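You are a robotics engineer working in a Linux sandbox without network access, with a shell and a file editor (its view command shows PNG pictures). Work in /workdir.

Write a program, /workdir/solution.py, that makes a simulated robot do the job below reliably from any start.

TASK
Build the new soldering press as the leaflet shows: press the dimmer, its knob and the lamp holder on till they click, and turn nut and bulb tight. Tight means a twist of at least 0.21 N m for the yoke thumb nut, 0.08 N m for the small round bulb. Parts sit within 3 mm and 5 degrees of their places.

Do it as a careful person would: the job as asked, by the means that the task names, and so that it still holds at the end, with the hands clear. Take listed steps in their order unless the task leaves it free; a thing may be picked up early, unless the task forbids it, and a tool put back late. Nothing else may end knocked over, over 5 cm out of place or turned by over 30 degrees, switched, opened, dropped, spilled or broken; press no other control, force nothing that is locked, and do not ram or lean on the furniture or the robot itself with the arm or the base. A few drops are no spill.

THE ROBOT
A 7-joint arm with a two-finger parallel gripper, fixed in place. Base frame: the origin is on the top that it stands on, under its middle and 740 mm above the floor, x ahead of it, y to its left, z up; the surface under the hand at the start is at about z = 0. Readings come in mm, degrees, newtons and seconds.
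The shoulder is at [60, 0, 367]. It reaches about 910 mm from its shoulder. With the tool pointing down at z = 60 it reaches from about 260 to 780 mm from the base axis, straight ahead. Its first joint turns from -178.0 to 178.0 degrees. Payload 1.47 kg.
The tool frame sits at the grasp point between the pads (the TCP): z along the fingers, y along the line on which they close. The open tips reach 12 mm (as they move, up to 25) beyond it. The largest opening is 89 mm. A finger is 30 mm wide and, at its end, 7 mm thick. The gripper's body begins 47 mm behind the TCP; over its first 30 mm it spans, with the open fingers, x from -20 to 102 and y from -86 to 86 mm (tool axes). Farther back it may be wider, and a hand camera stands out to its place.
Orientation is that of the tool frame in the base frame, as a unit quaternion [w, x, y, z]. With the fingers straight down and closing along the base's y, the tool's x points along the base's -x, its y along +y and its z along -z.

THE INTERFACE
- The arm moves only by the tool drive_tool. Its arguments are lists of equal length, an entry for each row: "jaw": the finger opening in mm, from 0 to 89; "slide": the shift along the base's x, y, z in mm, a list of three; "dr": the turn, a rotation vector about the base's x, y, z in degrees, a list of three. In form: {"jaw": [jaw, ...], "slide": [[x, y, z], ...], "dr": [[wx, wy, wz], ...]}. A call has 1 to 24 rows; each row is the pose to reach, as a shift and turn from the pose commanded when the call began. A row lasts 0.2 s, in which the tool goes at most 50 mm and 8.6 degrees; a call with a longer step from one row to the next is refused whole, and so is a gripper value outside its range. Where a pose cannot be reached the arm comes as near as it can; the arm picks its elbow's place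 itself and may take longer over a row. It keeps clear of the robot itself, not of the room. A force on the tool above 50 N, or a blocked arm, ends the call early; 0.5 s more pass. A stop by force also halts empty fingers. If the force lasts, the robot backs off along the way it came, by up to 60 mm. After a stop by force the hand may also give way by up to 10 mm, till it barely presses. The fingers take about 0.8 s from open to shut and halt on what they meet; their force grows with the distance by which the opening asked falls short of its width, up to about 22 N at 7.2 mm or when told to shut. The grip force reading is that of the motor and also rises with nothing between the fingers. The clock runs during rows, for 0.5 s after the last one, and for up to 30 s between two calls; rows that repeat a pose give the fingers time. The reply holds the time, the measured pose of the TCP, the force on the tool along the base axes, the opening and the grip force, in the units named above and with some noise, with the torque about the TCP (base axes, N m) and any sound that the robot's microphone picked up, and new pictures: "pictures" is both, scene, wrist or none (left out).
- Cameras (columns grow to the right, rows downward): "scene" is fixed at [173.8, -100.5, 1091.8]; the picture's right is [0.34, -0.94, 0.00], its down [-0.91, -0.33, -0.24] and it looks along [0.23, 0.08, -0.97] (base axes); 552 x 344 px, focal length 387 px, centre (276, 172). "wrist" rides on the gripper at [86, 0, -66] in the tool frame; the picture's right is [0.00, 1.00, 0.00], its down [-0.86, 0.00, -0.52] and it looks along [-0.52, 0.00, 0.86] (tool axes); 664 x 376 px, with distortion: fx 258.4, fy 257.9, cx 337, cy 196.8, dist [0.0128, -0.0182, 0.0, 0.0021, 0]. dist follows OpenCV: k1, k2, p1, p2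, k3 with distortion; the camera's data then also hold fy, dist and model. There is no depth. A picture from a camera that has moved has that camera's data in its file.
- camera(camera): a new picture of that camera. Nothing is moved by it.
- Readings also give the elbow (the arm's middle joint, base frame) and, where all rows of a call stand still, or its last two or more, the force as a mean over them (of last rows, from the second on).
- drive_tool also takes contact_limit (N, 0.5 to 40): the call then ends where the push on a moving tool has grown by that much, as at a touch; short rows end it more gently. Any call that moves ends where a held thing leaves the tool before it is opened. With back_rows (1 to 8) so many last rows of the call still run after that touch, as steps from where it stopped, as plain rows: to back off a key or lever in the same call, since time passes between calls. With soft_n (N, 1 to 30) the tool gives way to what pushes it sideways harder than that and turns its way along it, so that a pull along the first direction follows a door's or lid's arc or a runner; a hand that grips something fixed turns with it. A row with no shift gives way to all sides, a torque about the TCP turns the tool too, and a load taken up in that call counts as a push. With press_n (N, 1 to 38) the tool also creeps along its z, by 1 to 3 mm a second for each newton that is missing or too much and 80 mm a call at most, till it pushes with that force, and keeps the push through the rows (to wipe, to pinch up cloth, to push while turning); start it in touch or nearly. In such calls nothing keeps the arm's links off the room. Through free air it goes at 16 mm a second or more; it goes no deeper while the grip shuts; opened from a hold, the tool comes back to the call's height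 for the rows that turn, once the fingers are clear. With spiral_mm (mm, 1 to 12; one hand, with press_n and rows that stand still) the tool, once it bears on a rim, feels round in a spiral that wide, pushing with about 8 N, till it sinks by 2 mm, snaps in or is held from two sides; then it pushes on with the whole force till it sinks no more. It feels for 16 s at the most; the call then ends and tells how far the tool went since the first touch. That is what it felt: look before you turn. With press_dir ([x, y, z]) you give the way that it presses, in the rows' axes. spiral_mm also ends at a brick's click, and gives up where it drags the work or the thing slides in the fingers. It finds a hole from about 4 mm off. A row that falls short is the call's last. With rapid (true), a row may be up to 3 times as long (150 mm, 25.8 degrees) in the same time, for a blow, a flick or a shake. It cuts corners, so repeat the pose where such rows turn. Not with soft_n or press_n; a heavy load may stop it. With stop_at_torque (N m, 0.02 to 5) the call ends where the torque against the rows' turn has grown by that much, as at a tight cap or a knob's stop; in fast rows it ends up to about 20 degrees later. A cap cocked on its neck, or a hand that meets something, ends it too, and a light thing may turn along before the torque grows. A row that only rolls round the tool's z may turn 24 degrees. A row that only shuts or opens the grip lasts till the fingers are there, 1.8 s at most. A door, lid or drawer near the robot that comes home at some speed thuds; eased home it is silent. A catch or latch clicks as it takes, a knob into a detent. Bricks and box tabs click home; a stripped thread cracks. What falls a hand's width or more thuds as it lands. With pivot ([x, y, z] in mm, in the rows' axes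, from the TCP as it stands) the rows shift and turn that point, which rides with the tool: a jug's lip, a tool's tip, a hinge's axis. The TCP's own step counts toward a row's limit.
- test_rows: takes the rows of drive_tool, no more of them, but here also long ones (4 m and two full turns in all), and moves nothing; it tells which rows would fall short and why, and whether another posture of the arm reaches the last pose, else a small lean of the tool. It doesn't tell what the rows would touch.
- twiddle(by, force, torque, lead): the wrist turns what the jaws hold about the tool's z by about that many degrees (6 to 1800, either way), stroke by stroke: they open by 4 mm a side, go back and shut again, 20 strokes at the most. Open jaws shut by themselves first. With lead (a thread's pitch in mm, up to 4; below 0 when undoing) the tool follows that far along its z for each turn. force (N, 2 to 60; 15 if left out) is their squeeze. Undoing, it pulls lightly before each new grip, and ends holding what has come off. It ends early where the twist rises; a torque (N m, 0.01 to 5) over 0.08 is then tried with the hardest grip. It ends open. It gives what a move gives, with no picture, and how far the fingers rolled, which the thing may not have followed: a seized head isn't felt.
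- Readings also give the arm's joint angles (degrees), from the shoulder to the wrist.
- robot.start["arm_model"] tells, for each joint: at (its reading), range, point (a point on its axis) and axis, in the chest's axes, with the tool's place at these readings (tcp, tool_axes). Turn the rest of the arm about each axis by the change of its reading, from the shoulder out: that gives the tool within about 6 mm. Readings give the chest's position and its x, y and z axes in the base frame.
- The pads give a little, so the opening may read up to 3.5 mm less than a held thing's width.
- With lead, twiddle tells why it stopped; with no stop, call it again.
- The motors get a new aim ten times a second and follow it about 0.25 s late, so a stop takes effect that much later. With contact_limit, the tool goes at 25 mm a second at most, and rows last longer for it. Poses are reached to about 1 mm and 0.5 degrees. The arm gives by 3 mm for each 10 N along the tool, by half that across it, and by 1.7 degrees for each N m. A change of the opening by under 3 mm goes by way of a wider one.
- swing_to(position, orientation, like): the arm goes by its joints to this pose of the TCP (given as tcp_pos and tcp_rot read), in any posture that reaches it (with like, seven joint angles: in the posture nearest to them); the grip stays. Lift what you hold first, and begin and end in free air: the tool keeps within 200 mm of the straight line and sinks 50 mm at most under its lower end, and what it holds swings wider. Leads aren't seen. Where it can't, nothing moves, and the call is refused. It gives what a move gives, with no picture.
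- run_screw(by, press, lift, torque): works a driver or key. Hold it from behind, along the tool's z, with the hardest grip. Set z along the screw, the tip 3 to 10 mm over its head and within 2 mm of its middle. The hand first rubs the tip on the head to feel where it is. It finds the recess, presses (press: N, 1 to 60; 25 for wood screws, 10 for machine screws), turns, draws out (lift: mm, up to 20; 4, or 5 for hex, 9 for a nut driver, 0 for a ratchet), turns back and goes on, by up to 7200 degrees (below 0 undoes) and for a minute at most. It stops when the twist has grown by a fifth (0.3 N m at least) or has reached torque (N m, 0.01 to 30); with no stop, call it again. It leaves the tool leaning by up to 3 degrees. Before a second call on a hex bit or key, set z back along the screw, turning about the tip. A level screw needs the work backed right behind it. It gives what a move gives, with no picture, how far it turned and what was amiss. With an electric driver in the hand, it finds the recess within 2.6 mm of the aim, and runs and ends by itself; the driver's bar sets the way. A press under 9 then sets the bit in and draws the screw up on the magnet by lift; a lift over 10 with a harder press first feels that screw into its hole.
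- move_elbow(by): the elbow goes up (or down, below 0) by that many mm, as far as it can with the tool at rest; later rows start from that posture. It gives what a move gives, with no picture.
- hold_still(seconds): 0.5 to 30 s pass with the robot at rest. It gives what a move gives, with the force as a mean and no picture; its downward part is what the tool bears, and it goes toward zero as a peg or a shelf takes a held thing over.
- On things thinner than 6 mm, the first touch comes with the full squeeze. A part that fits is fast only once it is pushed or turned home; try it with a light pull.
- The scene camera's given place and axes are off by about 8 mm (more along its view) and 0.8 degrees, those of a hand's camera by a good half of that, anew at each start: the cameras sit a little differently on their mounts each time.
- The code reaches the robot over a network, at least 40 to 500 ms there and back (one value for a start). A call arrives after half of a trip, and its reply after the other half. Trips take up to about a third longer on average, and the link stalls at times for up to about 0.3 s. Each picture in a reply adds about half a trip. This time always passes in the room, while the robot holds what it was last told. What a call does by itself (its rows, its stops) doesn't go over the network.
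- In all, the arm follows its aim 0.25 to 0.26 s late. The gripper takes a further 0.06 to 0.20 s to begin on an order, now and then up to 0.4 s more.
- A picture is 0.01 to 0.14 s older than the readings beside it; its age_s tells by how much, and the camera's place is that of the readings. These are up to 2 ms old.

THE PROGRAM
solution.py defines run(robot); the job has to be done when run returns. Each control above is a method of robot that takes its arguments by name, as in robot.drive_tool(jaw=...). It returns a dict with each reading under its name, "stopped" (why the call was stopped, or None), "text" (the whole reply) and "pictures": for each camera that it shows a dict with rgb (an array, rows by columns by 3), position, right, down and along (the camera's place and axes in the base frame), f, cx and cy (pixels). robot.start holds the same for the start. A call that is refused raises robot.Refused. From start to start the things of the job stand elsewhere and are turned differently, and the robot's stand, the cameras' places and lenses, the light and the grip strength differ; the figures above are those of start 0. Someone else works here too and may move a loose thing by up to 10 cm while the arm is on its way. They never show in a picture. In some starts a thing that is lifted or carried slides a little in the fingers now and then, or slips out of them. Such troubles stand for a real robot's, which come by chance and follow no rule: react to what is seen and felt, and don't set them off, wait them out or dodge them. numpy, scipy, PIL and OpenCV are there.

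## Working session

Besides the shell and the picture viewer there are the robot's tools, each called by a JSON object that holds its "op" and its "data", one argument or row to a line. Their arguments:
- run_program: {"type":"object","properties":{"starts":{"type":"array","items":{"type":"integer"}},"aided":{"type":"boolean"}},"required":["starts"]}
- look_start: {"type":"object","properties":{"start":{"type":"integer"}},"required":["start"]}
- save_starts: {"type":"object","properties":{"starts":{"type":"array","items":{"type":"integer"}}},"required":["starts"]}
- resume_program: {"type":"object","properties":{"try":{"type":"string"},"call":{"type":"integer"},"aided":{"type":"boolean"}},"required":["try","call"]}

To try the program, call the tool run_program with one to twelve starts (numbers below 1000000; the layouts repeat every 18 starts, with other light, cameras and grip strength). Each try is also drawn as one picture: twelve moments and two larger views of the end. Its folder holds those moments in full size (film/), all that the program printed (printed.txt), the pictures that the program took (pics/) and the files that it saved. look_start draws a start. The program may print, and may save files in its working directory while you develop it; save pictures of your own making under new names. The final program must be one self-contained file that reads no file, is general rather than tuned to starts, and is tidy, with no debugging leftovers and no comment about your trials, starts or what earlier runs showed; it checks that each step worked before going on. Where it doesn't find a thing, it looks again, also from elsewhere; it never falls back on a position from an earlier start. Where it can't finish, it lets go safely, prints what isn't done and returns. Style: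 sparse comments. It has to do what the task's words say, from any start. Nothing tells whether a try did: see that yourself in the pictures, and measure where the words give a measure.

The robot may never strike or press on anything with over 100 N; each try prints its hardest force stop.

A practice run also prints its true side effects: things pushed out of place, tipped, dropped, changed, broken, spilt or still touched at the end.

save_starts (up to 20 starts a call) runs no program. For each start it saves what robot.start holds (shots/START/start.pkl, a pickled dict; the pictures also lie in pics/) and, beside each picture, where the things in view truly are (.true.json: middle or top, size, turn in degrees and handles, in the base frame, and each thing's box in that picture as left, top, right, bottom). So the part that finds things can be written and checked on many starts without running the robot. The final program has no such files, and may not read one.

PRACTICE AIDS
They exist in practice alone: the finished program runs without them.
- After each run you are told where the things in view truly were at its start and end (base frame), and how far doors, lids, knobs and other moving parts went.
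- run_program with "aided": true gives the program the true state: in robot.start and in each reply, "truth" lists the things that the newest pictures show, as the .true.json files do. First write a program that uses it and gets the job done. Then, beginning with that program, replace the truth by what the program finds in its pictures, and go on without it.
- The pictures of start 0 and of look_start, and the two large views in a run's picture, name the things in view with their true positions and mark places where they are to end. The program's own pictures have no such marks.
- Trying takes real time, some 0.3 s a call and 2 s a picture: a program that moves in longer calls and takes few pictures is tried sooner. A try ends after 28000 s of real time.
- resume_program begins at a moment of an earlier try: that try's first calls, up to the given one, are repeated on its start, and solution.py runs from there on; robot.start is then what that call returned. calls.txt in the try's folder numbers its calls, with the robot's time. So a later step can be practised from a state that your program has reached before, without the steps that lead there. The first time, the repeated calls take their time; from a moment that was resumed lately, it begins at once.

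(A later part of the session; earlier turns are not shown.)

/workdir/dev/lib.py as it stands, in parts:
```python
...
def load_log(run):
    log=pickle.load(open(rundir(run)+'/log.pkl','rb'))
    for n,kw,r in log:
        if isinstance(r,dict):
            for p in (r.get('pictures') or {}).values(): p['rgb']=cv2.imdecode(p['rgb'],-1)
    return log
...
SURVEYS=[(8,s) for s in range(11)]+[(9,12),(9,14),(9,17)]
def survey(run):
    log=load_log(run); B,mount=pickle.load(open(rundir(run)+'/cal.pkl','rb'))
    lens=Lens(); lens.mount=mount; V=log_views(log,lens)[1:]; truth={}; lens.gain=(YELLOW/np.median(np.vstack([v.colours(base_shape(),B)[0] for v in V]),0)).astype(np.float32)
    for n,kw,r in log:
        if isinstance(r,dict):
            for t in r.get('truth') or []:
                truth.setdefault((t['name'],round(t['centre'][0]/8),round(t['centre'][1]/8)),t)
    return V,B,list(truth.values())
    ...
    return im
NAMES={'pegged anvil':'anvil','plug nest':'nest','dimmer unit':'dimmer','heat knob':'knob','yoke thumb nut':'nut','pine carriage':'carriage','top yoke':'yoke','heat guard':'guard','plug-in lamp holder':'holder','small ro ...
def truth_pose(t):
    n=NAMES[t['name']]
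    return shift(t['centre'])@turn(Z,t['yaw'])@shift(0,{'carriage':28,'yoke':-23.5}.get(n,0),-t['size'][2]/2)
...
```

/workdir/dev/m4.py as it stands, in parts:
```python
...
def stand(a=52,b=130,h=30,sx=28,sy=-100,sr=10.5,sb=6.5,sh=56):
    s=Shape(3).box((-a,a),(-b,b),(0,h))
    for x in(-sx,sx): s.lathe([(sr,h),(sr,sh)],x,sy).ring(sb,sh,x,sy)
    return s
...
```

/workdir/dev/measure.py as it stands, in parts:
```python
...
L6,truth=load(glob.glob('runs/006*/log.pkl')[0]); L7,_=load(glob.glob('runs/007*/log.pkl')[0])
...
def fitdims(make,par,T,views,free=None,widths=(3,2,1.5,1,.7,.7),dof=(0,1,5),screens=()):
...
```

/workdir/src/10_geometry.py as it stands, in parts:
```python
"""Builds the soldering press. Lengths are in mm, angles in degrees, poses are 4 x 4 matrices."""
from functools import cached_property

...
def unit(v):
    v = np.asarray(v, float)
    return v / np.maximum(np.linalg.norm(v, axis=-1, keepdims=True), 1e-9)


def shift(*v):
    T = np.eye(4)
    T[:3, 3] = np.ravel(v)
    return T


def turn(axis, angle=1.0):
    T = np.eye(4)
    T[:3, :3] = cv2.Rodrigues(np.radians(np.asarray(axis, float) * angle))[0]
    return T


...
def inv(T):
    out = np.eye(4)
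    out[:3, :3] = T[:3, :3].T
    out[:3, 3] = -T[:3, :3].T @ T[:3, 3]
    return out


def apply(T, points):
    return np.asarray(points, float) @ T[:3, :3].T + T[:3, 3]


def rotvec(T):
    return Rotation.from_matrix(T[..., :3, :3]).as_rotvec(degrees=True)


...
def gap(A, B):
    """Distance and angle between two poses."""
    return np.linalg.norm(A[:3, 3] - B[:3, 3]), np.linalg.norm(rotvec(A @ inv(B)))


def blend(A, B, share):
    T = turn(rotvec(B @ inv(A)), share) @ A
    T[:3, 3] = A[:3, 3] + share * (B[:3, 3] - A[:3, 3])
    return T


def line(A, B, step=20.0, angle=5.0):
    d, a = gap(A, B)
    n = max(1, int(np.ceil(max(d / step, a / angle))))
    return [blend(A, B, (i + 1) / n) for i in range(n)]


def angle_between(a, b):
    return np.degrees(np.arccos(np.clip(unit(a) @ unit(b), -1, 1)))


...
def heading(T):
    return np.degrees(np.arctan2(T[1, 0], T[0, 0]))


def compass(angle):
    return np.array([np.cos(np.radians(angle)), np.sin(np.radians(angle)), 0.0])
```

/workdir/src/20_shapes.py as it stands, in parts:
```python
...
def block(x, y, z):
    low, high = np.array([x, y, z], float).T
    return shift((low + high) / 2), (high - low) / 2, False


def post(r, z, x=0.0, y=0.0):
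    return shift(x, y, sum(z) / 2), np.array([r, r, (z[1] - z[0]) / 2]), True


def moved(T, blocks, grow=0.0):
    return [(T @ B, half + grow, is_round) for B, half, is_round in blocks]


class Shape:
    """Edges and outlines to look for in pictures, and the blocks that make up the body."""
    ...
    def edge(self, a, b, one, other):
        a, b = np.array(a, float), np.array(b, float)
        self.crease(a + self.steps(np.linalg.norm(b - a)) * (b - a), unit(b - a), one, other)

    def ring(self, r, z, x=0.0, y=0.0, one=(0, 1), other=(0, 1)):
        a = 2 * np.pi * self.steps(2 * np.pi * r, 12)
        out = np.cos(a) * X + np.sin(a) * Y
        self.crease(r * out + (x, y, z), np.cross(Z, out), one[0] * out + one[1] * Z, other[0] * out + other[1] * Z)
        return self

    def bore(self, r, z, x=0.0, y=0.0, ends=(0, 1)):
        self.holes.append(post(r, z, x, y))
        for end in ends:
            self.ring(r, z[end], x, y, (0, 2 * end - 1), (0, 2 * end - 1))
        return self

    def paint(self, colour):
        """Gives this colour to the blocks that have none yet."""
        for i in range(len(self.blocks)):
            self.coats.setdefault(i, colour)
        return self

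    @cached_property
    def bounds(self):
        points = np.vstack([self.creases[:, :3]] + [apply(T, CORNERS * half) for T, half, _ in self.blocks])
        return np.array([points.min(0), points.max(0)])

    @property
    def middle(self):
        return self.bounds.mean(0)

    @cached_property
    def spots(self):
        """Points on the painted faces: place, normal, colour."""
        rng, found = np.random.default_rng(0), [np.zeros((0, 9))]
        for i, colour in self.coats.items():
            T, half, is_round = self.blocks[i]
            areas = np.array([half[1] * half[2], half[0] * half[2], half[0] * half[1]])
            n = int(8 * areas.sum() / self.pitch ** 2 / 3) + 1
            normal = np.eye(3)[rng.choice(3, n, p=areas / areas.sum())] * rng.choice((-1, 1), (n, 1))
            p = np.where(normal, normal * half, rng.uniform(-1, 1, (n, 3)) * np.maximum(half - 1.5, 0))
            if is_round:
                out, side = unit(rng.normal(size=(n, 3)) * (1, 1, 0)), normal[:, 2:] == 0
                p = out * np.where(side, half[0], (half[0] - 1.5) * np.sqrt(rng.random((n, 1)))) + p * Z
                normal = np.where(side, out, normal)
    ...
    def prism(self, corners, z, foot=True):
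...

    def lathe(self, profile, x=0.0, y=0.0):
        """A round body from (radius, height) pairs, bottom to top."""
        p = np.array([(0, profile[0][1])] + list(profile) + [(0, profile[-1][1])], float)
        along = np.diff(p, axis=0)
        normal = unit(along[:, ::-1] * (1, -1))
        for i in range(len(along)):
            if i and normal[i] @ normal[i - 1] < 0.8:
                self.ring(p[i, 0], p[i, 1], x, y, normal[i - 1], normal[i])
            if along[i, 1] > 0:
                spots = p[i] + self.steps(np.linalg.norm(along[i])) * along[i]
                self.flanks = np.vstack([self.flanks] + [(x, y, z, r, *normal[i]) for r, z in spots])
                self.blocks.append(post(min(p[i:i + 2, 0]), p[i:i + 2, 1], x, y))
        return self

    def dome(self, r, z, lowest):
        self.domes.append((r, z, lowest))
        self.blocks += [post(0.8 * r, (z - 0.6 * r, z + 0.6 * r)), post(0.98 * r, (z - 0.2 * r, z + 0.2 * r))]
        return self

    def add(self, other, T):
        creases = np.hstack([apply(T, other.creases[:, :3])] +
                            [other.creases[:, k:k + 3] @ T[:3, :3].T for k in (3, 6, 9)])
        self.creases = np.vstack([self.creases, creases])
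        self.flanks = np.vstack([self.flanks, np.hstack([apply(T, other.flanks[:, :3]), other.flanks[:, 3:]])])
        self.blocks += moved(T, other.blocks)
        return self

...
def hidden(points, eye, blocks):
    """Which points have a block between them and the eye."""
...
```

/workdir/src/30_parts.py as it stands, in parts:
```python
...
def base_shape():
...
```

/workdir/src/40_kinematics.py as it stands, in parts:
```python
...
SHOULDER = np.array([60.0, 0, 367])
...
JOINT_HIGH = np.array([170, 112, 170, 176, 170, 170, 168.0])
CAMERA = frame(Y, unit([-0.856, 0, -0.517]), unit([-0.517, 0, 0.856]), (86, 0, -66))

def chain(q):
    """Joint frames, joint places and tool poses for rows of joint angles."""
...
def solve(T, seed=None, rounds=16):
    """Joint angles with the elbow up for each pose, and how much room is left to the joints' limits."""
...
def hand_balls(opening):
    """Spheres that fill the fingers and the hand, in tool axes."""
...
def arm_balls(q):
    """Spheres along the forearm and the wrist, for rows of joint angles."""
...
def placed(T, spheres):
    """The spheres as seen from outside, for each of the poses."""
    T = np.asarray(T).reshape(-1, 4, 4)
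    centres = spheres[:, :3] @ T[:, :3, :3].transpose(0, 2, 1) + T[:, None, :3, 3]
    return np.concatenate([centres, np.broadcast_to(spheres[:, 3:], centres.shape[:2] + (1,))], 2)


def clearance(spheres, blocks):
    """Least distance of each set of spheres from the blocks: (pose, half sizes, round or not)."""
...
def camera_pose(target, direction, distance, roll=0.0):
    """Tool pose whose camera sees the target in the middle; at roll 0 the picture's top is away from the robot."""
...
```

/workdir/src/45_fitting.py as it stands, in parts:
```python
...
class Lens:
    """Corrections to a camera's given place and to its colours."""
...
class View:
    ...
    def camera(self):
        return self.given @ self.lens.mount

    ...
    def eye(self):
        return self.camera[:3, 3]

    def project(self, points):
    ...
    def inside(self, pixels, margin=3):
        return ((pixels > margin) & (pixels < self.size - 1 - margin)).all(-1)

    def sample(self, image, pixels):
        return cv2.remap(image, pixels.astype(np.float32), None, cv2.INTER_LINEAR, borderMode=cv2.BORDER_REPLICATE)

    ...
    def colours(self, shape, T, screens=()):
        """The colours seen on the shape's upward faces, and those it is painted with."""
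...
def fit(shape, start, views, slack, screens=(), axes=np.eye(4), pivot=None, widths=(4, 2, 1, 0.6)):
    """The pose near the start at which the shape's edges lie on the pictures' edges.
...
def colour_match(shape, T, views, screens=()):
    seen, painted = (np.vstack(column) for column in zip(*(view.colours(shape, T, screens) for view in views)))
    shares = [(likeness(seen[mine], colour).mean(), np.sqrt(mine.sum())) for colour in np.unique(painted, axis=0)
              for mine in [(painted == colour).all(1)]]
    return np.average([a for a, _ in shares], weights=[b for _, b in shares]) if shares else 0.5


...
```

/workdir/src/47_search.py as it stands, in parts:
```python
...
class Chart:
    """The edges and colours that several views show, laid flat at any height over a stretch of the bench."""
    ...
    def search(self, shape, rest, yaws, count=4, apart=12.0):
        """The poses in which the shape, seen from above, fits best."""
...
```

View /workdir/v/a.png

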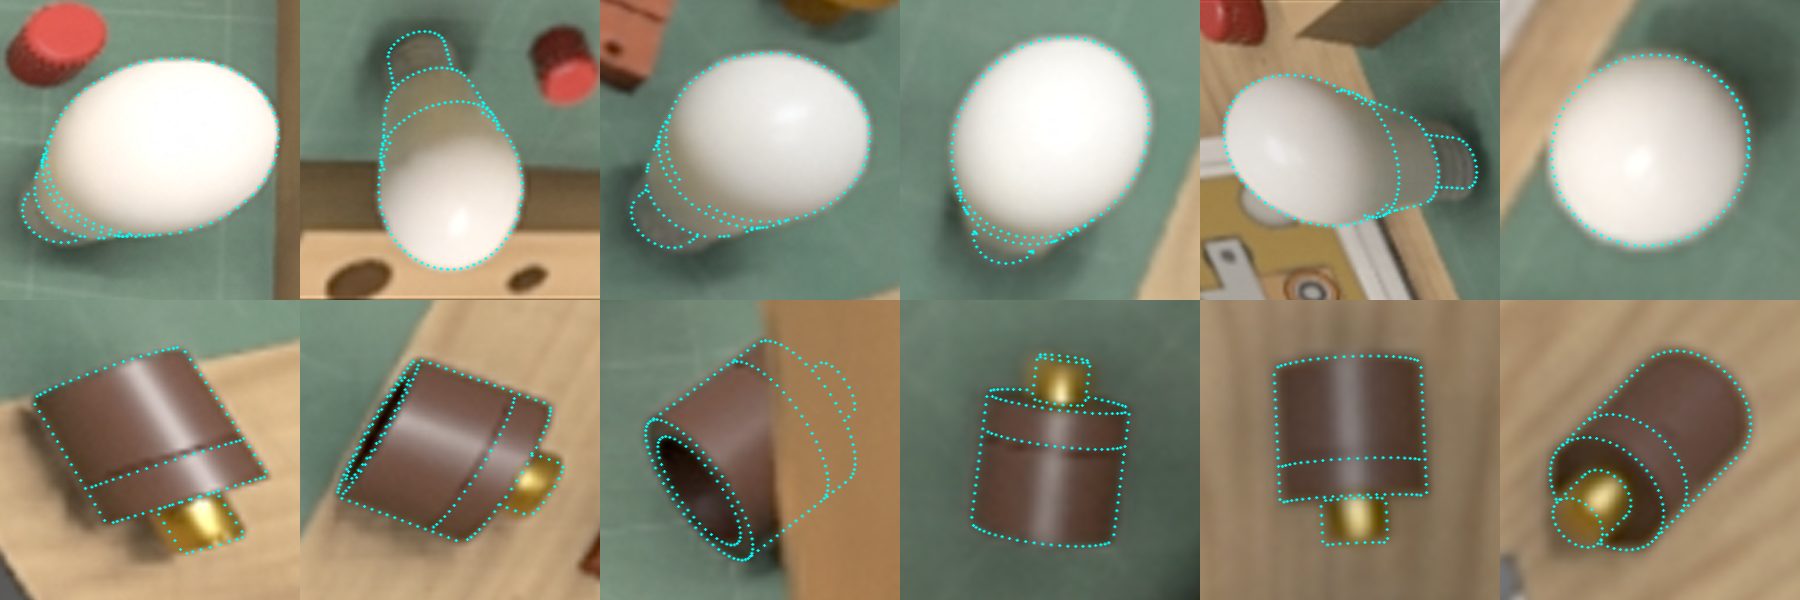

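```bash
cd /workdir; cat > dev/t9.py <<'E'
exec(open('dev/lib.py').read())
def bulb(rc=10,a=14.6,b=16.2,c=17.4,d=19.5,R=22.4,zc=51.5): return Shape(2).lathe([(rc,2),(rc,20)]).lathe([(a,21),(b,26),(c,32),(d,38)]).dome(R,zc,38)
def holder(r=17.8,h0=10.4,h1=19,h=42,b=13.4,p=7): return Shape(2).lathe([(p,0),(p,h0),(r,h0),(r,h)]).ring(b,h)
def box(a=15,b=27,h=20): return Shape(2).box((-a,a),(-b,b),(0,h))
def tee(a=56,b=13,c=16,e=60,h=12): return Shape(3).tee(a,b,c,e,h)
import inspect
def defaults(f): return {k:v.default for k,v in inspect.signature(f).parameters.items()}
import io,contextlib
S=[survey(r) for r in ((8,0),(8,1),(8,4),(8,7),(9,17))]
for g in (.5,1,2.2):
    out={}
    for V,B,T in S:
        for v in V: v.tone=cv2.GaussianBlur(((v.rgb.astype(np.float32)+6)/261)**g*258*(1+(g>1)),(0,0),.6)
        tr={NAMES[t['name']]:t for t in T}; scr=moved(B,base_shape().blocks)
        for n,f,d,keys in (('holder',holder,{},['r','h','b']),('bulb',bulb,{},['R','zc']),('dimmer',box,{},['a','b','h']),('anvil',box,dict(a=20,b=15,h=30),['a','b','h']),('nest',box,dict(a=20,b=13,h=12),['a','b','h']),('yoke',tee,{},['a','b','c','h'])):
            if n not in tr: continue
            P=truth_pose(tr[n]); P[2,3]=0
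            with contextlib.redirect_stdout(io.StringIO()): q,P=fitdims(f,{**defaults(f),**d},P,V,keys,screens=scr,widths=(1.5,1,.7,.7))
            out.setdefault(n,[]).append([q[k] for k in keys])
    print(g,{n:np.median(a,0) for n,a in out.items()})
E
python dev/t9.py
```

```text
0.5 {'holder': array([17.48, 42.13, 13.28]), 'bulb': array([21.61, 52.74]), 'dimmer': array([14.91, 26.81, 19.97]), 'anvil': array([19.59, 14.48, 29.82]), 'nest': array([20.11, 12.89, 11.69]), 'yoke': array([55.91, 12.95, 15.91, 12.19])}
1 {'holder': array([17.56, 42.31, 13.44]), 'bulb': array([21.41, 52.76]), 'dimmer': array([14.78, 26.79, 20.04]), 'anvil': array([19.63, 14.52, 29.94]), 'nest': array([20.05, 12.81, 11.91]), 'yoke': array([55.82, 12.83, 15.81, 12.26])}Traceback (most recent call last):
  File "/workdir/dev/t9.py", line 18, in <module>
    with contextlib.redirect_stdout(io.StringIO()): q,P=fitdims(f,{**defaults(f),**d},P,V,keys,screens=scr,widths=(1.5,1,.7,.7))
                                                        ~~~~~~~^^^^^^^^^^^^^^^^^^^^^^^^^^^^^^^^^^^^^^^^^^^^^^^^^^^^^^^^^^^^^^^^^
  File "<string>", line 15, in fitdims
IndexError: boolean index did not match indexed array along axis 0; size of axis is 269 but size of corresponding boolean axis is 268
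```

```bash
cd /workdir; cat > src/30_parts.py <<'E'
# ---------------------------------------------------------------- the kit

YELLOW, STEEL, ALLOY, BRASS = (210, 170, 90), (100, 98, 95), (190, 188, 180), (165, 132, 50)
BRICK, RED, ORANGE, BROWN = (159, 84, 59), (188, 58, 50), (225, 143, 40), (85, 58, 48)
CREAM, WHITE, GREEN, PINE = (225, 214, 193), (226, 219, 206), (85, 154, 97), (215, 165, 107)
PLATE = 20.4


class Thing:
    """Something on the bench. Its place is kept in the frame of what carries it."""

    def __init__(self, name, shape):
        self.name, self.shape = name, shape
        self.parent = self.local = None

    @property
    def pose(self):
        return self.local if self.parent is None else self.parent.pose @ self.local

    @pose.setter
    def pose(self, T):
        self.put(T, self.parent)

    def put(self, T, parent=None):
        self.parent, self.local = parent, T if parent is None else inv(parent.pose) @ T

    @property
    def middle(self):
        return apply(self.pose, self.shape.middle)

    @property
    def blocks(self):
        return [] if self.local is None else moved(self.pose, self.shape.blocks)


class Part(Thing):
    """turns: how many ways round it looks the same, 0 if it is round. lies: the tilts it can come to rest in.

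    grips: closing axis, width, middle and half size of the faces that the pads may touch.
    """

    def __init__(self, name, shape, turns, lies, grips):
        super().__init__(name, shape)
        self.turns, self.grips = turns, grips
        self.spins = np.array([turn(Z, a) for a in range(0, 360, 360 // (turns or 24))])
        self.rests = [self.resting(axis, angle) for axis, angle in [(X, 0)] + lies]
        self.fitted = False

    def resting(self, axis, angle):
        T = turn(axis, angle)
        heights = list(apply(T, self.shape.creases[:, :3])[:, 2]) + [T[2, 2] * z - r for r, z, _ in self.shape.domes]
        return shift(*-apply(T, self.shape.middle)[:2], -min(heights)) @ T

    def yaws(self, rest, step):
        upright = abs(rest[2, 2]) > 0.999
        return [0] if upright and not self.turns else np.arange(0, 360 / (self.turns if upright else 1), step)


def base_shape():
    s = Shape(3).box((-110, 110), (-75, 75), (0, PLATE), foot=False).paint(YELLOW)
    for x in (-42, 42):
        s.lathe([(16.7, PLATE), (16.7, 23.5), (10.6, 23.5), (10.6, 56)], x, 12).bore(5.7, (20, 56), x, 12, [1])
    for x, y, a, b, top in ((0, -36, 20.5, 15.5, 27.5), (-80, -34, 15.5, 27.5, 26.3)):
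        corners = np.array([(-1, -1), (1, -1), (1, 1), (-1, 1)])
        s.prism(corners * (a + 3, b + 3) + (x, y), (PLATE, top)).prism(corners[::-1] * (a, b) + (x, y), (PLATE, top))
        for k in (-1, 1):
            s.blocks += [block(sorted((x + k * a, x + k * (a + 3))), (y - b - 3, y + b + 3), (20, top)),
                         block((x - a, x + a), sorted((y + k * b, y + k * (b + 3))), (20, top))]
    s.lathe([(18.6, PLATE), (18.6, 31.6)], 82, -36).bore(8.4, (20, 31.6), 82, -36, [1])
    return s.box((-24.7, 24.7), (43.3, 70.7), (PLATE, 200)).lathe([(3.8, 200), (3.8, 230)], 0, 57)


def stand_shape():
    return Shape(3).box((-52, 52), (-130, 130), (0, 30)).lathe([(12, 30), (12, 130)], 0, 100)


def rack_shape():
    return Shape(3).box((-27, 27), (-100, 100), (0, 28)).ring(12.3, 28, 0, -70).ring(8.3, 28).ring(13.3, 28, 0, 70)


def leaflet_shape():
    s, normal = Shape(6), unit((0, -268, 145))
    corners = np.array([(-210.5, 0, 0), (210.5, 0, 0), (210.5, 145, 268), (-210.5, 145, 268)])
    for a, b in zip(corners, np.roll(corners, -1, 0)):
        s.edge(a, b, normal, normal)
    s.blocks = (moved(turn(X, 61.6), [block((-210, 210), (2, 305), (-8, -0.5))])
                + moved(shift(0, 192, 0) @ turn(X, 105), [block((-210, 210), (0, 230), (0, 40))])
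                + [block((-210, 210), (8, 192), (0, 3))])
    return s


def kit():
    anvil = Shape(2).box((-19.6, 19.6), (-14.6, 14.6), (0, 30)).paint(STEEL)
    nest = Shape(2).box((-20, -6.5), (-13, 13), (0, 12)).box((6.5, 20), (-13, 13), (0, 12))
    nest.blocks.append(block((-20, 20), (-13, 13), (0, 9.7)))
    carriage = Shape(3).tee(58, 14, 22, -70, 34).bore(12.3, (0, 34), 0, -48).paint(PINE)
    yoke = Shape(3).tee(56, 13, 16, 60, 12).bore(4.6, (0, 12), 0, 45).paint(ALLOY)
    for k in (-1, 1):
        anvil.lathe([(2.5, 30), (2.5, 36), (1.3, 38)], 14 * k)
        nest.bore(2.8, (0, 12), 14 * k).paint(BRICK)
        nest.edge((-6.5, 13 * k, 9.7), (6.5, 13 * k, 9.7), k * Y, Z)
        nest.edge((-6.5, 13 * k, 0), (6.5, 13 * k, 0), k * Y, -Z)
        carriage.bore(6.3, (0, 34), 42 * k)
        yoke.bore(4.5, (0, 12), 42 * k)
    dimmer = Shape(2).box((-15, 15), (-27, 27), (0, 20)).paint(CREAM)
    dimmer.box((-10.7, 10.7), (14.5, 24.6), (20, 27.7)).paint(GREEN).lathe([(3, 20), (3, 32)], 0, -11)
    knob = Shape(2).lathe([(11, 0), (11, 16.6), (9.4, 18)]).bore(3.2, (0, 12), ends=[0]).paint(RED)
    holder = Shape(2).lathe([(7, 0), (7, 10.4)]).paint(BRASS)
    holder.lathe([(17.5, 10.4), (17.5, 42)]).bore(13.4, (20, 42), ends=[1]).paint(BROWN)
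    bulb = Shape(2).lathe([(10, 0), (12.5, 6), (12.5, 19), (14.6, 21), (16.2, 26), (17.4, 32), (19.5, 38)], rims=[1])
    bulb.dome(22.3, 51.3, 38).paint(WHITE)
    rod = Shape(3).lathe([(6, 0), (6, 180), (4, 180), (4, 193), (2, 197)])
    spacer = Shape(2).lathe([(10.4, 0), (10.4, 26)]).bore(6.5, (0, 26)).paint(WHITE)
    spring = Shape(2).lathe([(9.5, 0), (9.5, 40)]).bore(7.3, (0, 40))
    nut = Shape(2).lathe([(14.8, 0), (14.8, 16)]).bore(4.4, (0, 16)).paint(BRASS)
    guard = Shape(2).lathe([(11.7, 0), (11.7, 21), (20, 21), (20, 32)]).bore(8.5, (0, 32)).paint(ORANGE)
    iron = Shape(3).lathe([(8, 0), (8, 94), (13, 94), (13, 155), (10.5, 194), (6.5, 194), (6.5, 204)])

    def barrel(width, low, high):
        return [(X, width, (0, 0, (low + high) / 2), (0, 0, (high - low) / 2))]

    def brick(x, y, z):
        return [(X, x, (0, 0, z / 2), (0, y / 2, z / 2)), (Y, y, (0, 0, z / 2), (x / 2, 0, z / 2))]

    def tee(stem, bar, middle, reach, z):
        return [(X, stem, (0, middle, z / 2), (0, reach, z / 2))] + [
            (Y, bar, (x, 0, z / 2), (16, 0, z / 2)) for x in (-40, 40)]

    side, over = (X, 90), (X, 180)
    parts = [Part('anvil', anvil, 2, [side, (Y, 90), (X, 152)], brick(39.2, 29.2, 30)),
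             Part('nest', nest, 2, [side, (Y, 90), over], brick(40, 26, 12)),
             Part('dimmer', dimmer, 1, [(Y, 90), (Y, -90), side, (X, -90), (Y, 146), (Y, -146)], brick(30, 54, 20)),
             Part('knob', knob, 0, [side, over], barrel(22, 0, 16.6)),
             Part('holder', holder, 0, [side, over, (X, 45)], barrel(35, 11, 42)),
             Part('bulb', bulb, 0, [(X, 78)], barrel(44.6, 51.3, 51.3)),
             Part('carriage', carriage, 1, [(X, -90)], tee(44, 28, -42, 27, 34)),
             Part('yoke', yoke, 1, [side], tee(32, 26, 37, 23, 12)),
             Part('nut', nut, 0, [side], barrel(29.6, 4, 16)),
             Part('guard', guard, 0, [(X, 69), side, over], barrel(40, 21, 32)),
             Part('iron', iron, 0, [side], barrel(26, 100, 160))]
    for k in ('left', 'right'):
        parts += [Part(k + ' rod', rod, 0, [side], barrel(12, 90, 180)),
                  Part(k + ' spacer', spacer, 0, [side], barrel(20.8, 0, 26)),
                  Part(k + ' spring', spring, 0, [side], barrel(19, 0, 40))]
    return {part.name: part for part in parts}


STAND_PLACES = {'left rod': (-28, 25, 4), 'right rod': (28, 25, 4), 'left spring': (-28, -40, 30),
                'right spring': (28, -40, 30), 'left spacer': (-28, -100, 30), 'right spacer': (28, -100, 30),
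                'iron': (0, 100, 36)}
RACK_PLACES = {'guard': (0, -70, 7), 'holder': (0, 0, 17.6), 'bulb': (0, 70, 8)}


class Step:
    """The part's seat on what carries it, and how deep it goes in. A thread has a pitch and a torque."""

    def __init__(self, part, parent, seat, depth, click=False, slides=False, thread=None):
        self.part, self.parent, self.seat, self.depth = part, parent, shift(seat), depth
        self.click, self.slides, self.thread = click, slides, thread


STEPS = [Step('anvil', 'base', (0, -36, PLATE), 7),
         Step('nest', 'anvil', (0, 0, 30), 8),
         Step('dimmer', 'base', (-80, -34, PLATE), 6, click=True),
         Step('knob', 'dimmer', (0, -11, 21), 11, click=True),
         Step('holder', 'base', (82, -36, 21.2), 10.4, click=True),
         Step('bulb', 'holder', (0, 0, 21), 21, thread=(3.6, 0.12)),
         Step('left rod', 'base', (-42, 12, PLATE), 36),
         Step('right rod', 'base', (42, 12, PLATE), 36),
         Step('left spacer', 'left rod', (0, 0, 35.6), 161.4, slides=True),
         Step('right spacer', 'right rod', (0, 0, 35.6), 161.4, slides=True),
         Step('left spring', 'left rod', (0, 0, 61.6), 135.4, slides=True),
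         Step('right spring', 'right rod', (0, 0, 61.6), 135.4, slides=True),
         Step('carriage', 'base', (0, 12, 122), 95.4),
         Step('yoke', 'base', (0, 12, 200), 30),
         Step('nut', 'base', (0, 57, 212), 18, thread=(1.25, 0.3)),
         Step('guard', 'carriage', (0, -48, 13), 21),
         Step('iron', 'guard', (0, 0, -62), 94)]
E
python - <<'E'
s=open('/workdir/src/20_shapes.py').read()
s=s.replace('''    def lathe(self, profile, x=0.0, y=0.0):
        """A round body from (radius, height) pairs, bottom to top."""''','''    def lathe(self, profile, x=0.0, y=0.0, rims=None):
        """A round body from (radius, height) pairs, bottom to top. Its sharp bends, or those named, are edges."""''')
s=s.replace("            if i and normal[i] @ normal[i - 1] < 0.8:","            if (i and normal[i] @ normal[i - 1] < 0.8) if rims is None else i in rims:")
s=s.replace('''    @cached_property
    def spots''','''    @cached_property
    def balls(self):
        """Spheres that roughly fill the body."""
        found = []
        for T, half, is_round in self.blocks:
            r = half[0] if is_round and half[2] > half[0] else min(half.min(), 8)
            axes = [np.linspace(r - h, h - r, int(np.ceil(2 * (h - r) / max(r, 6))) + 1) for h in half]
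            p = np.stack(np.meshgrid(*axes), -1).reshape(-1, 3)
            if is_round:
                p[:, :2] *= np.minimum(1, (half[0] - r) / (np.hypot(p[:, :1], p[:, 1:2]) + 1e-9))
            found.append(np.column_stack([apply(T, p), np.full(len(p), r)]))
        return np.vstack(found)

    @cached_property
    def spots''')
open('/workdir/src/20_shapes.py','w').write(s)
s=open('/workdir/src/40_kinematics.py').read()
s=s.replace('''CAMERA = frame''','''ROBOT = [block((-140, 140), (-132, 220), (66, 102)), post(115, (0, 70)), post(70, (100, 430), 60, 0),
         post(45, (100, 1400), -102, 170)]
CAMERA = frame''')
open('/workdir/src/40_kinematics.py','w').write(s)
E
cat > src/50_arm.py <<'E'
# ---------------------------------------------------------------- moving

class Trouble(Exception):
    pass


def tool_pose(reading):
    w, x, y, z = reading['tcp_rot']
    T = shift(reading['tcp_pos'])
    T[:3, :3] = Rotation.from_quat([x, y, z, w]).as_matrix()
    return T


def room_for(T, q, blocks, hand):
    return np.minimum(clearance(placed(T, hand), blocks), clearance(arm_balls(q), blocks))


def spaced(path, step, angle=8.0):
    """Rows along a dense path, none longer than the given step."""
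    rows, last = [], path[0]
    for T, after in zip(path[1:], path[2:] + [None]):
        if after is None or np.any(np.array(gap(last, after)) > (step, angle)):
            rows += line(last, T, step, angle)
            last = T
    return rows


class Arm:
    def __init__(self, robot):
        self.robot = robot
        self.reading = robot.start
        self.jaw = 89.0
        self.resume()

    @property
    def tool(self):
        return tool_pose(self.reading)

    @property
    def joints(self):
        return np.array(self.reading['joint angles'])

    @property
    def opening(self):
        return self.reading['opening']

    @property
    def force(self):
        return np.array(self.reading.get('mean force') or self.reading['ft_force'])

    def resume(self):
        """Takes the measured pose for the commanded one; later readings refine that."""
        self.aim, self.readings = self.tool, 1

    def call(self, name, **arguments):
        try:
            self.reading = getattr(self.robot, name)(**arguments)
        except self.robot.Refused as refusal:
            raise Trouble(f'{name} was refused: {refusal}')
        return self.reading

    def rows(self, poses, jaw=None, **options):
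        """Runs through the poses; tells whether the last one was reached without a stop."""
        self.jaw = self.jaw if jaw is None else float(np.clip(jaw, 0, 89))
        poses = list(poses)
        while poses:
            some, poses = poses[:24], poses[24:]
            self.call('drive_tool', jaw=[self.jaw] * len(some),
                      slide=[(T[:3, 3] - self.aim[:3, 3]).tolist() for T in some],
                      dr=[rotvec(T @ inv(self.aim)).tolist() for T in some], **options)
            self.aim = some[-1]
            if self.reading['stopped'] or 'press_n' in options:
                self.resume()
                return not self.reading['stopped']
        if np.linalg.norm(self.force) < 4 and gap(self.aim, self.tool)[0] < 8:
            self.readings = min(self.readings + 1, 4)
            self.aim = blend(self.aim, self.tool, 1 / self.readings)
        return True

    def straight(self, goal, step=30.0, **options):
        return self.rows(line(self.aim, goal, step, 8), **options)

    def raise_by(self, height, **options):
        return self.straight(shift(height * Z) @ self.aim, **options)

    def set_jaw(self, jaw):
        self.rows([self.aim], jaw)

    def swing(self, T, q):
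        x, y, z, w = Rotation.from_matrix(T[:3, :3]).as_quat()
        self.call('swing_to', position=T[:3, 3].tolist(), orientation=[w, x, y, z], like=q.tolist())
        self.resume()
        return not self.reading['stopped']

    def route(self, goal, q_goal, blocks, hand):
        """Up, across by the joints and down again, as low as is clear of the blocks."""
        start, q_start = self.aim, self.joints
        ends = np.minimum(room_for([start, goal], [q_start, q_goal], blocks, hand), 14) - 2.5
        lowest = min(start[2, 3], goal[2, 3])

        def legs(T, q, height):
            rise = max(0, height - T[2, 3])
            inward = unit((SHOULDER - T[:3, 3]) * [1, 1, 0])
            for back in [Z] + [-T[:3, 2], unit(2 * Z + inward), unit(2 * Z - inward), unit(Z + inward)] * int(rise > 0):
                leg = [T] + line(T, shift(back * rise / max(back[2], 0.5)) @ T, 12)
                q_leg, room = solve(leg, q)
                if room.min() > min(room[0], 0) - 1.5:
                    yield leg, q_leg, room_for(leg, q_leg, blocks, hand)

        def wanted(path):
            run = np.cumsum([0] + [np.dot(gap(a, b), (1, 2)) for a, b in zip(path, path[1:])])
            return [np.minimum(end + 0.08 * np.maximum(way - 80, 0), 18) for end, way in zip(ends, (run, run[-1] - run))]

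        for height in lowest + np.array([0, 40, 80, 120, 160, 200, 250, 300, 360, 430]):
            ups = [leg for leg in legs(start, q_start, height) if leg[2].min() > min(ends[0], 4)]
            downs = [leg for leg in legs(goal, q_goal, height) if leg[2].min() > min(ends[1], 4)]
            for (up, q_up, room_up), (down, q_down, room_down) in product(ups[:2], downs[:2]):
                n = int(np.abs(q_down[-1] - q_up[-1]).max() / 1.5 + gap(up[-1], down[-1])[0] / 25) + 2
                q_mid = np.linspace(q_up[-1], q_down[-1], n)
                across = [up[-1]] + list(chain(q_mid[1:-1])[2]) + [down[-1]]
                room = np.concatenate([room_up, room_for(across, q_mid, blocks, hand), room_down[::-1]])
                if np.all(room >= np.minimum(*wanted(up + across + down[::-1]))):
                    return up, across, q_mid, down[::-1]
        raise Trouble('no clear way')

    def travel(self, goal, q_goal, blocks, hand):
        for _ in range(3):
            up, across, q_mid, down = self.route(goal, q_goal, blocks, hand)
            if np.abs(q_mid[-1] - q_mid[0]).max() < 22:
                done = self.rows(spaced(up, 35) + spaced(across, 40) + spaced(down, 35))
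            else:
                done = gap(up[0], up[-1])[0] < 1 or self.rows(spaced(up, 35))
                for k in swings(across):
                    done = done and self.swing(across[k], q_mid[k])
                done = done and self.rows(spaced([self.aim] + down, 35))
            if not done:
                raise Trouble(f'stopped on the way: {self.reading["stopped"]}')
            distance, angle = gap(self.tool, goal)
            if distance < 5 and angle < 2:
                return
            self.resume()
        raise Trouble('the arm falls short')


def swings(path):
    """Where to halt along a path by the joints, so that each piece is nearly straight and does not sag."""
    p = np.array(path)[:, :3, 3]
    bulge = np.linalg.norm(p - np.linspace(p[0], p[-1], len(p)), axis=1).max()
    if len(p) < 5 or (bulge < 120 and p[:, 2].min() > min(p[0, 2], p[-1, 2]) - 30):
        return [len(p) - 1]
    half = len(p) // 2
    return swings(path[:half + 1]) + [half + k for k in swings(path[half:])]
E
sed -i 's/^from functools import cached_property/from functools import cached_property\nfrom itertools import product/' src/10_geometry.py
cat > src/55_watch.py <<'E'
# ---------------------------------------------------------------- looking

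TABLE = block((-2000, 2000), (-2000, 2000), (-100, 0))
UNSEEN = block((-2000, 2000), (-2000, 2000), (0, 280))


def yellow_spots(view, count=3):
    xs, ys = np.arange(0, 900, 4.0), np.arange(-700, 700, 4.0)
    grid = np.stack(np.broadcast_arrays(xs, ys[:, None], PLATE), -1)
    pixels = view.project(grid)
    r, g, b = np.moveaxis(view.sample(view.rgb, pixels).astype(np.float32) + 4, 2, 0)
    yellow = cv2.blur(np.clip(np.log(g * g / (r * b)), 0, 0.8) * (r > g) * (g > 50) * view.inside(pixels), (35, 35))
    for _ in range(count):
        j, i = np.unravel_index(yellow.argmax(), yellow.shape)
        yield grid[j, i] * (1, 1, 0)
        cv2.circle(yellow, (int(i), int(j)), 40, 0, -1)


def neighbours(base):
    """Keep-out zones round the work place: the wall, the other kits and their leaflets."""
    zones = [block((-1200, 1200), (460, 600), (0, 1500)), block((-1200, -350), (-110, 240), (0, 50)),
             block((490, 900), (-45, 115), (0, 60))]
    for x in ((-900, -370), (385, 900)):
        zones += moved(shift(0, 248, 0) @ turn(X, 61.6), [block(x, (0, 310), (-90, 0))])
    return moved(base, zones)


class Watcher(Arm):
    """Knows where things are."""

    def __init__(self, robot):
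        super().__init__(robot)
        self.lens = Lens()
        self.parts = kit()
        self.base, self.stand = Thing('base', base_shape()), Thing('stand', stand_shape())
        self.rack, self.leaflet = Thing('rack', rack_shape()), Thing('leaflet', leaflet_shape())
        self.things = {thing.name: thing for thing in
                       [self.base, self.stand, self.rack, self.leaflet] + list(self.parts.values())}
        self.zones = [UNSEEN]
        self.held = self.grasp = None

    def screens(self, *without):
        return ROBOT + [b for thing in self.things.values() if thing not in without for b in thing.blocks]

    def obstacles(self, *without):
        return [TABLE] + self.zones + self.screens(self.held, *without)

    def hand(self):
        spheres = hand_balls(self.opening)
        if self.held:
            spheres = np.vstack([spheres, placed(inv(self.grasp), self.held.shape.balls)[0]])
        return spheres

    def go(self, T, q=None):
        self.travel(T, solve(T)[0][0] if q is None else q, self.obstacles(), self.hand())

    def snap(self):
        if self.held:
            self.held.put(self.tool @ inv(self.grasp))
        return View(self.robot.camera(camera='wrist')['pictures']['wrist'], self.lens, self.tool, self.opening)

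    def look(self, point, distance, lean=0.0, earlier=(), subject=None, size=15.0):
        """A picture of the point, if any place allows it, from another side than the earlier pictures."""
        sights = [-Z] + [np.sin(np.radians(a)) * compass(b) - np.cos(np.radians(a)) * Z
                         for a in (12, 24, 36, 48, 60) for b in range(0, 360, 30)]
        marks = point + size * np.array([(0, 0, 0.3), (1, 0, 0), (-1, 0, 0), (0, 1, 0), (0, -1, 0)])
        screens, tools, costs = self.screens(subject, self.held), [], []
        for sight, far in product(sights, (1, 1.2, 1.5)):
            cost = (abs(angle_between(sight, -Z) - lean) / 15 + 4 * (far - 1)
                    + 6 * hidden(marks, point - sight * distance * far, screens).mean()
                    + sum(max(0, 50 - angle_between(sight, point - view.eye)) / 10 for view in earlier))
            for roll in (0, 35, -35, 70, -70):
                tools.append(camera_pose(point, sight, distance * far, roll))
                costs.append(cost + abs(roll) / 70)
        order = [i for i in np.argsort(costs) if tools[i][2, 2] < -0.25]
        for some in np.array_split(order, 4):
            T = np.array(tools)[some]
            q, room = solve(T)
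            fine = (room > 5) & (room_for(T, q, self.obstacles(), self.hand()) > 14)
            effort = np.array(costs)[some] + np.abs(q - self.joints).max(1) / 60
            for i in [i for i in np.argsort(effort) if fine[i]][:3]:
                try:
                    self.go(T[i], q[i])
                except Trouble:
                    if self.reading['stopped']:
                        raise
                    continue
                return [self.snap()]
        return []

    def find_base(self):
        self.raise_by(max(0, 420 - self.aim[2, 3]))
        for spot in yellow_spots(View(self.robot.start['pictures']['scene'], Lens())):
            views = []
            for lean in (0, 20):
                views += self.look(spot, 450, lean, views)
                if views:
                    chart = Chart(views, shift(spot), (200, 200), 2.5)
                    score, T = chart.search(self.base.shape, np.eye(4), range(0, 360, 3))[0]
                    if score > 0.5:
                        self.base.pose = T
                        return views
        raise Trouble('the base is not to be seen')

    def overview(self, lean=0):
        spots = ((-230, -150), (-230, 130), (30, 150), (290, 250), (290, -60), (30, -190))
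        return sum((self.look(apply(self.base.pose, (x, y, 0)), 440, lean, subject=self.base) for x, y in spots), [])

    def calibrate(self, views, widths):
        known = [thing for thing in (self.base, self.stand, self.rack) if thing.local is not None]
        poses, _ = calibrate([(thing.shape, thing.pose) for thing in known], views, self.lens, widths)
        for thing, T in zip(known, poses):
            thing.pose = shift(0, 0, -T[2, 3]) @ T
        seen = np.vstack([view.colours(self.base.shape, self.base.pose)[0] for view in views])
        self.lens.gain = (self.lens.gain * YELLOW / np.median(seen, 0)).astype(np.float32)

    def find_furniture(self, thing, views, middle, half, yaws, rise=4.0, shape=None):
        shape = shape or thing.shape
        chart = Chart(views, self.base.pose @ shift(*middle, 0), half, 3.0 if rise < 5 else 5.0, ROBOT, rise)
        fits = [fit(shape, T, views, (8, 8, 0.01, 0.01, 0.01, 3), self.screens(thing, *self.parts.values()))
                for _, T in chart.search(shape, np.eye(4), yaws, 3, 25)]
        best = max(fits, key=lambda f: f.support)
        if best.support > 0.33:
            thing.pose = best.pose
        return best.support > 0.33

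    def find_stand(self, views):
        loaded = stand_shape()
        for name, place in STAND_PLACES.items():
            if 'rod' not in name and self.parts[name].parent in (None, self.stand):
                loaded.add(self.parts[name].shape, shift(place))
        return self.find_furniture(self.stand, views, (-230, 50), (250, 290), range(-45, 46, 3), shape=loaded)

    def survey(self):
        views = self.find_base()
        for lean in (0, 18):
            views += self.overview(lean)
            self.calibrate(views, (8, 6, 4, 3, 2, 1))
            self.find_furniture(self.rack, views, (250, 60), (250, 300), range(0, 360, 3))
            if (self.find_furniture(self.leaflet, views, (0, 330), (400, 330), np.arange(-21, 22, 1.5), 268 / 12)
                    and self.find_stand(views)):
                break
        else:
            raise Trouble('the stand or the leaflet is not to be seen')
        for name, place in STAND_PLACES.items():
            self.parts[name].put(self.stand.pose @ shift(place), self.stand)
        self.calibrate(views, (2, 1))
        self.find_parts([part for part in self.parts.values() if part.local is None], views)
        self.zones = neighbours(self.base.pose)
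        close = []
        for lean in (35, 35, 10):
            close += self.look(apply(self.base.pose, (0, -20, 35)), 200, lean, close, self.base)
        self.calibrate(views + close, (3, 2, 1, 0.7, 0.7))
        return views + close

    def judge(self, part, T, views, slack=(4, 4, 1.5, 3, 3, 8)):
        """The part fitted from this start, with a score for how well edges and colours agree."""
        screens = self.screens(part)
        found = fit(part.shape, T, views, slack, screens, widths=(3, 1.5, 0.8, 0.6))
        depth = -clearance(placed(found.pose, part.shape.balls), screens)[0]
        sunk = part.name in RACK_PLACES and T[2, 3] > 5 or part.parent is not None
        found.score = (found.support * min(1, found.count / 50) + 0.5 * colour_match(part.shape, found.pose, views, screens)
                       - 0.05 * np.clip(depth - 3, 0, 6) * (not sunk))
        return found

    def find_parts(self, parts, views, middle=None, half=(400, 400), rests=3):
        """Searches the views for the parts; those that are not there are forgotten."""
        frame = self.base.pose.copy()
        frame[:3, 3] = apply(frame, (50, 40, 0)) if middle is None else middle * (1, 1, 0)
        tall = ROBOT + self.leaflet.blocks + self.base.blocks[-2:]
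        chart = Chart(views, frame, half, 2.0 if max(half) > 200 else 1.4, tall)
        starts = {}
        for part in parts:
            step = np.degrees(6 / np.linalg.norm(np.diff(part.shape.bounds, axis=0)[0] / 2))
            usual = part.rests[:rests if part.name in RACK_PLACES or rests > 3 else 1]
            found = [hit for rest in usual for hit in chart.search(part.shape, rest, part.yaws(rest, step), 3)]
            starts[part] = [T for _, T in sorted(found, key=lambda hit: -hit[0])[:6]]
            if part.name in RACK_PLACES and self.rack.local is not None:
                starts[part].append(self.rack.pose @ shift(RACK_PLACES[part.name]))
            if part.local is not None:
                starts[part].append(part.pose)
            part.put(None)
        for _ in range(2):
            for part in parts:
                best = max((self.judge(part, T, views) for T in starts[part]), key=lambda f: f.score)
                part.put(best.pose if best.score > 0.62 else None)
                note(part.name, 'score %.2f support %.2f' % (best.score, best.support), apply(inv(self.base.pose), apply(best.pose, part.shape.middle)), best.pose[2, 2])
            if len(parts) == 1:
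                break
E
cat > dev/t8.py <<'E'
exec(open('dev/lib.py').read())
np.set_printoptions(precision=0)
def note(*a): pass
class R: start=dict(tcp_rot=[0,0,1,0],tcp_pos=[400,0,300])
for run in [SURVEYS[int(a)] for a in sys.argv[1:]]:
    V,B,T=survey(run); t0=time.time(); truth={NAMES[t['name']]:t for t in T}
    w=Watcher(R); w.lens=V[0].lens; w.base.pose=B; views=V[:7]
    ok=[w.find_furniture(w.rack, views, (250, 60), (250, 300), range(0, 360, 3)),w.find_furniture(w.leaflet, views, (0, 330), (400, 330), np.arange(-21, 22, 1.5), 268 / 12),w.find_stand(views)]
    for name, place in STAND_PLACES.items(): w.parts[name].put(w.stand.pose @ shift(place), w.stand)
    w.calibrate(views,(2,1)); t1=time.time()
    w.find_parts([p for p in w.parts.values() if p.local is None],views); out=[]
    for n,p in w.parts.items():
        if n in STAND_PLACES and n!='iron': continue
        if p.local is None: out.append(n+' LOST'); continue
        f=w.judge(p,p.pose,views); e=np.linalg.norm(p.middle-truth[n]['centre']) if n in truth else -1
        out.append('%s%s %.2f'%(n[:3],' e=%.0f'%e if e>2.6 else '',f.score))
    print(run[1],all(ok),'%.0f+%.0fs'%(t1-t0,time.time()-t1),(inv(B)@w.rack.pose)[:2,3],round(heading(inv(B)@w.rack.pose)),'|'.join(out))
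E
python dev/t8.py 0 1 2 3 4 5 6 > /tmp/a.txt & python dev/t8.py 7 8 9 10 11 12 13 > /tmp/b.txt; wait; cat /tmp/a.txt /tmp/b.txt
```

```text
0 True 2+8s [256. 125.] -180 anv 0.99|nes 0.98|dim 1.01|kno 1.00|hol 0.98|bul e=6 0.98|car 1.19|yok 1.15|nut 0.90|gua 1.05|iro 0.97
1 True 2+7s [256. 125.] -180 anv 0.97|nes 0.93|dim 1.04|kno 0.91|hol 0.84|bul 1.15|car 1.14|yok 1.21|nut 0.89|gua 0.98|iro 1.06
2 True 2+8s [256. 125.] 180 anv 0.98|nes 0.95|dim 0.96|kno 1.00|hol e=447 0.89|bul 1.11|car 1.12|yok 1.17|nut 0.90|gua 1.00|iro 0.98
3 True 2+8s [260.  92.] 2 anv 1.00|nes 0.94|dim 1.02|kno 1.11|hol 0.96|bul 1.08|car 1.17|yok 1.18|nut 1.03|gua 0.93|iro 1.00
4 True 2+8s [256. 125.] 180 anv 1.01|nes 1.00|dim 1.04|kno 1.04|hol 0.93|bul 1.00|car 1.11|yok 1.17|nut 1.03|gua 0.97|iro 0.97
5 True 2+9s [256. 125.] 180 anv 0.91|nes 0.87|dim 0.93|kno 0.94|hol e=201 0.99|bul 0.99|car 1.07|yok 1.12|nut 0.66|gua 0.95|iro 0.97
6 True 2+8s [255. 137.] 175 anv 0.85|nes 0.90|dim 0.84|kno 0.93|hol e=13 0.85|bul 1.03|car 0.98|yok 0.99|nut 0.87|gua 0.93|iro 0.95
7 True 2+7s [256. 125.] 0 anv 0.93|nes 0.94|dim 0.94|kno 1.13|hol e=175 1.03|bul e=3 1.13|car 1.19|yok 1.10|nut 0.94|gua 0.82|iro 1.00
8 True 2+7s [256. 125.] -180 anv 0.99|nes 0.99|dim 1.08|kno 0.79|hol e=324 1.06|bul 1.07|car 1.17|yok 1.25|nut 0.99|gua 0.95|iro 0.96
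9 True 2+8s [285.  51.] 179 anv 0.97|nes 0.94|dim 1.08|kno 1.08|hol 0.90|bul 0.96|car 1.16|yok 1.19|nut 0.97|gua 0.84|iro 1.01
10 True 2+8s [256. 125.] 180 anv 0.96|nes 0.94|dim 0.94|kno 1.07|hol e=153 0.86|bul 1.04|car 1.18|yok 1.18|nut 0.99|gua 0.69|iro 1.03
12 True 2+8s [268. 105.] 8 anv 0.97|nes 0.93|dim 0.92|kno 1.00|hol e=131 0.84|bul 1.13|car 1.02|yok 1.06|nut 0.89|gua 0.98|iro 0.93
14 True 2+8s [256. 125.] -180 anv 0.95|nes 0.95|dim 0.99|kno 1.06|hol 0.93|bul 1.16|car 1.11|yok 1.16|nut 0.86|gua 0.97|iro 1.01
17 True 2+8s [270.  90.] 7 anv 1.06|nes 0.96|dim 0.94|kno 1.07|hol e=274 0.96|bul 0.98|car 0.85|yok 1.18|nut 0.91|gua e=488 0.83|iro 1.02
```

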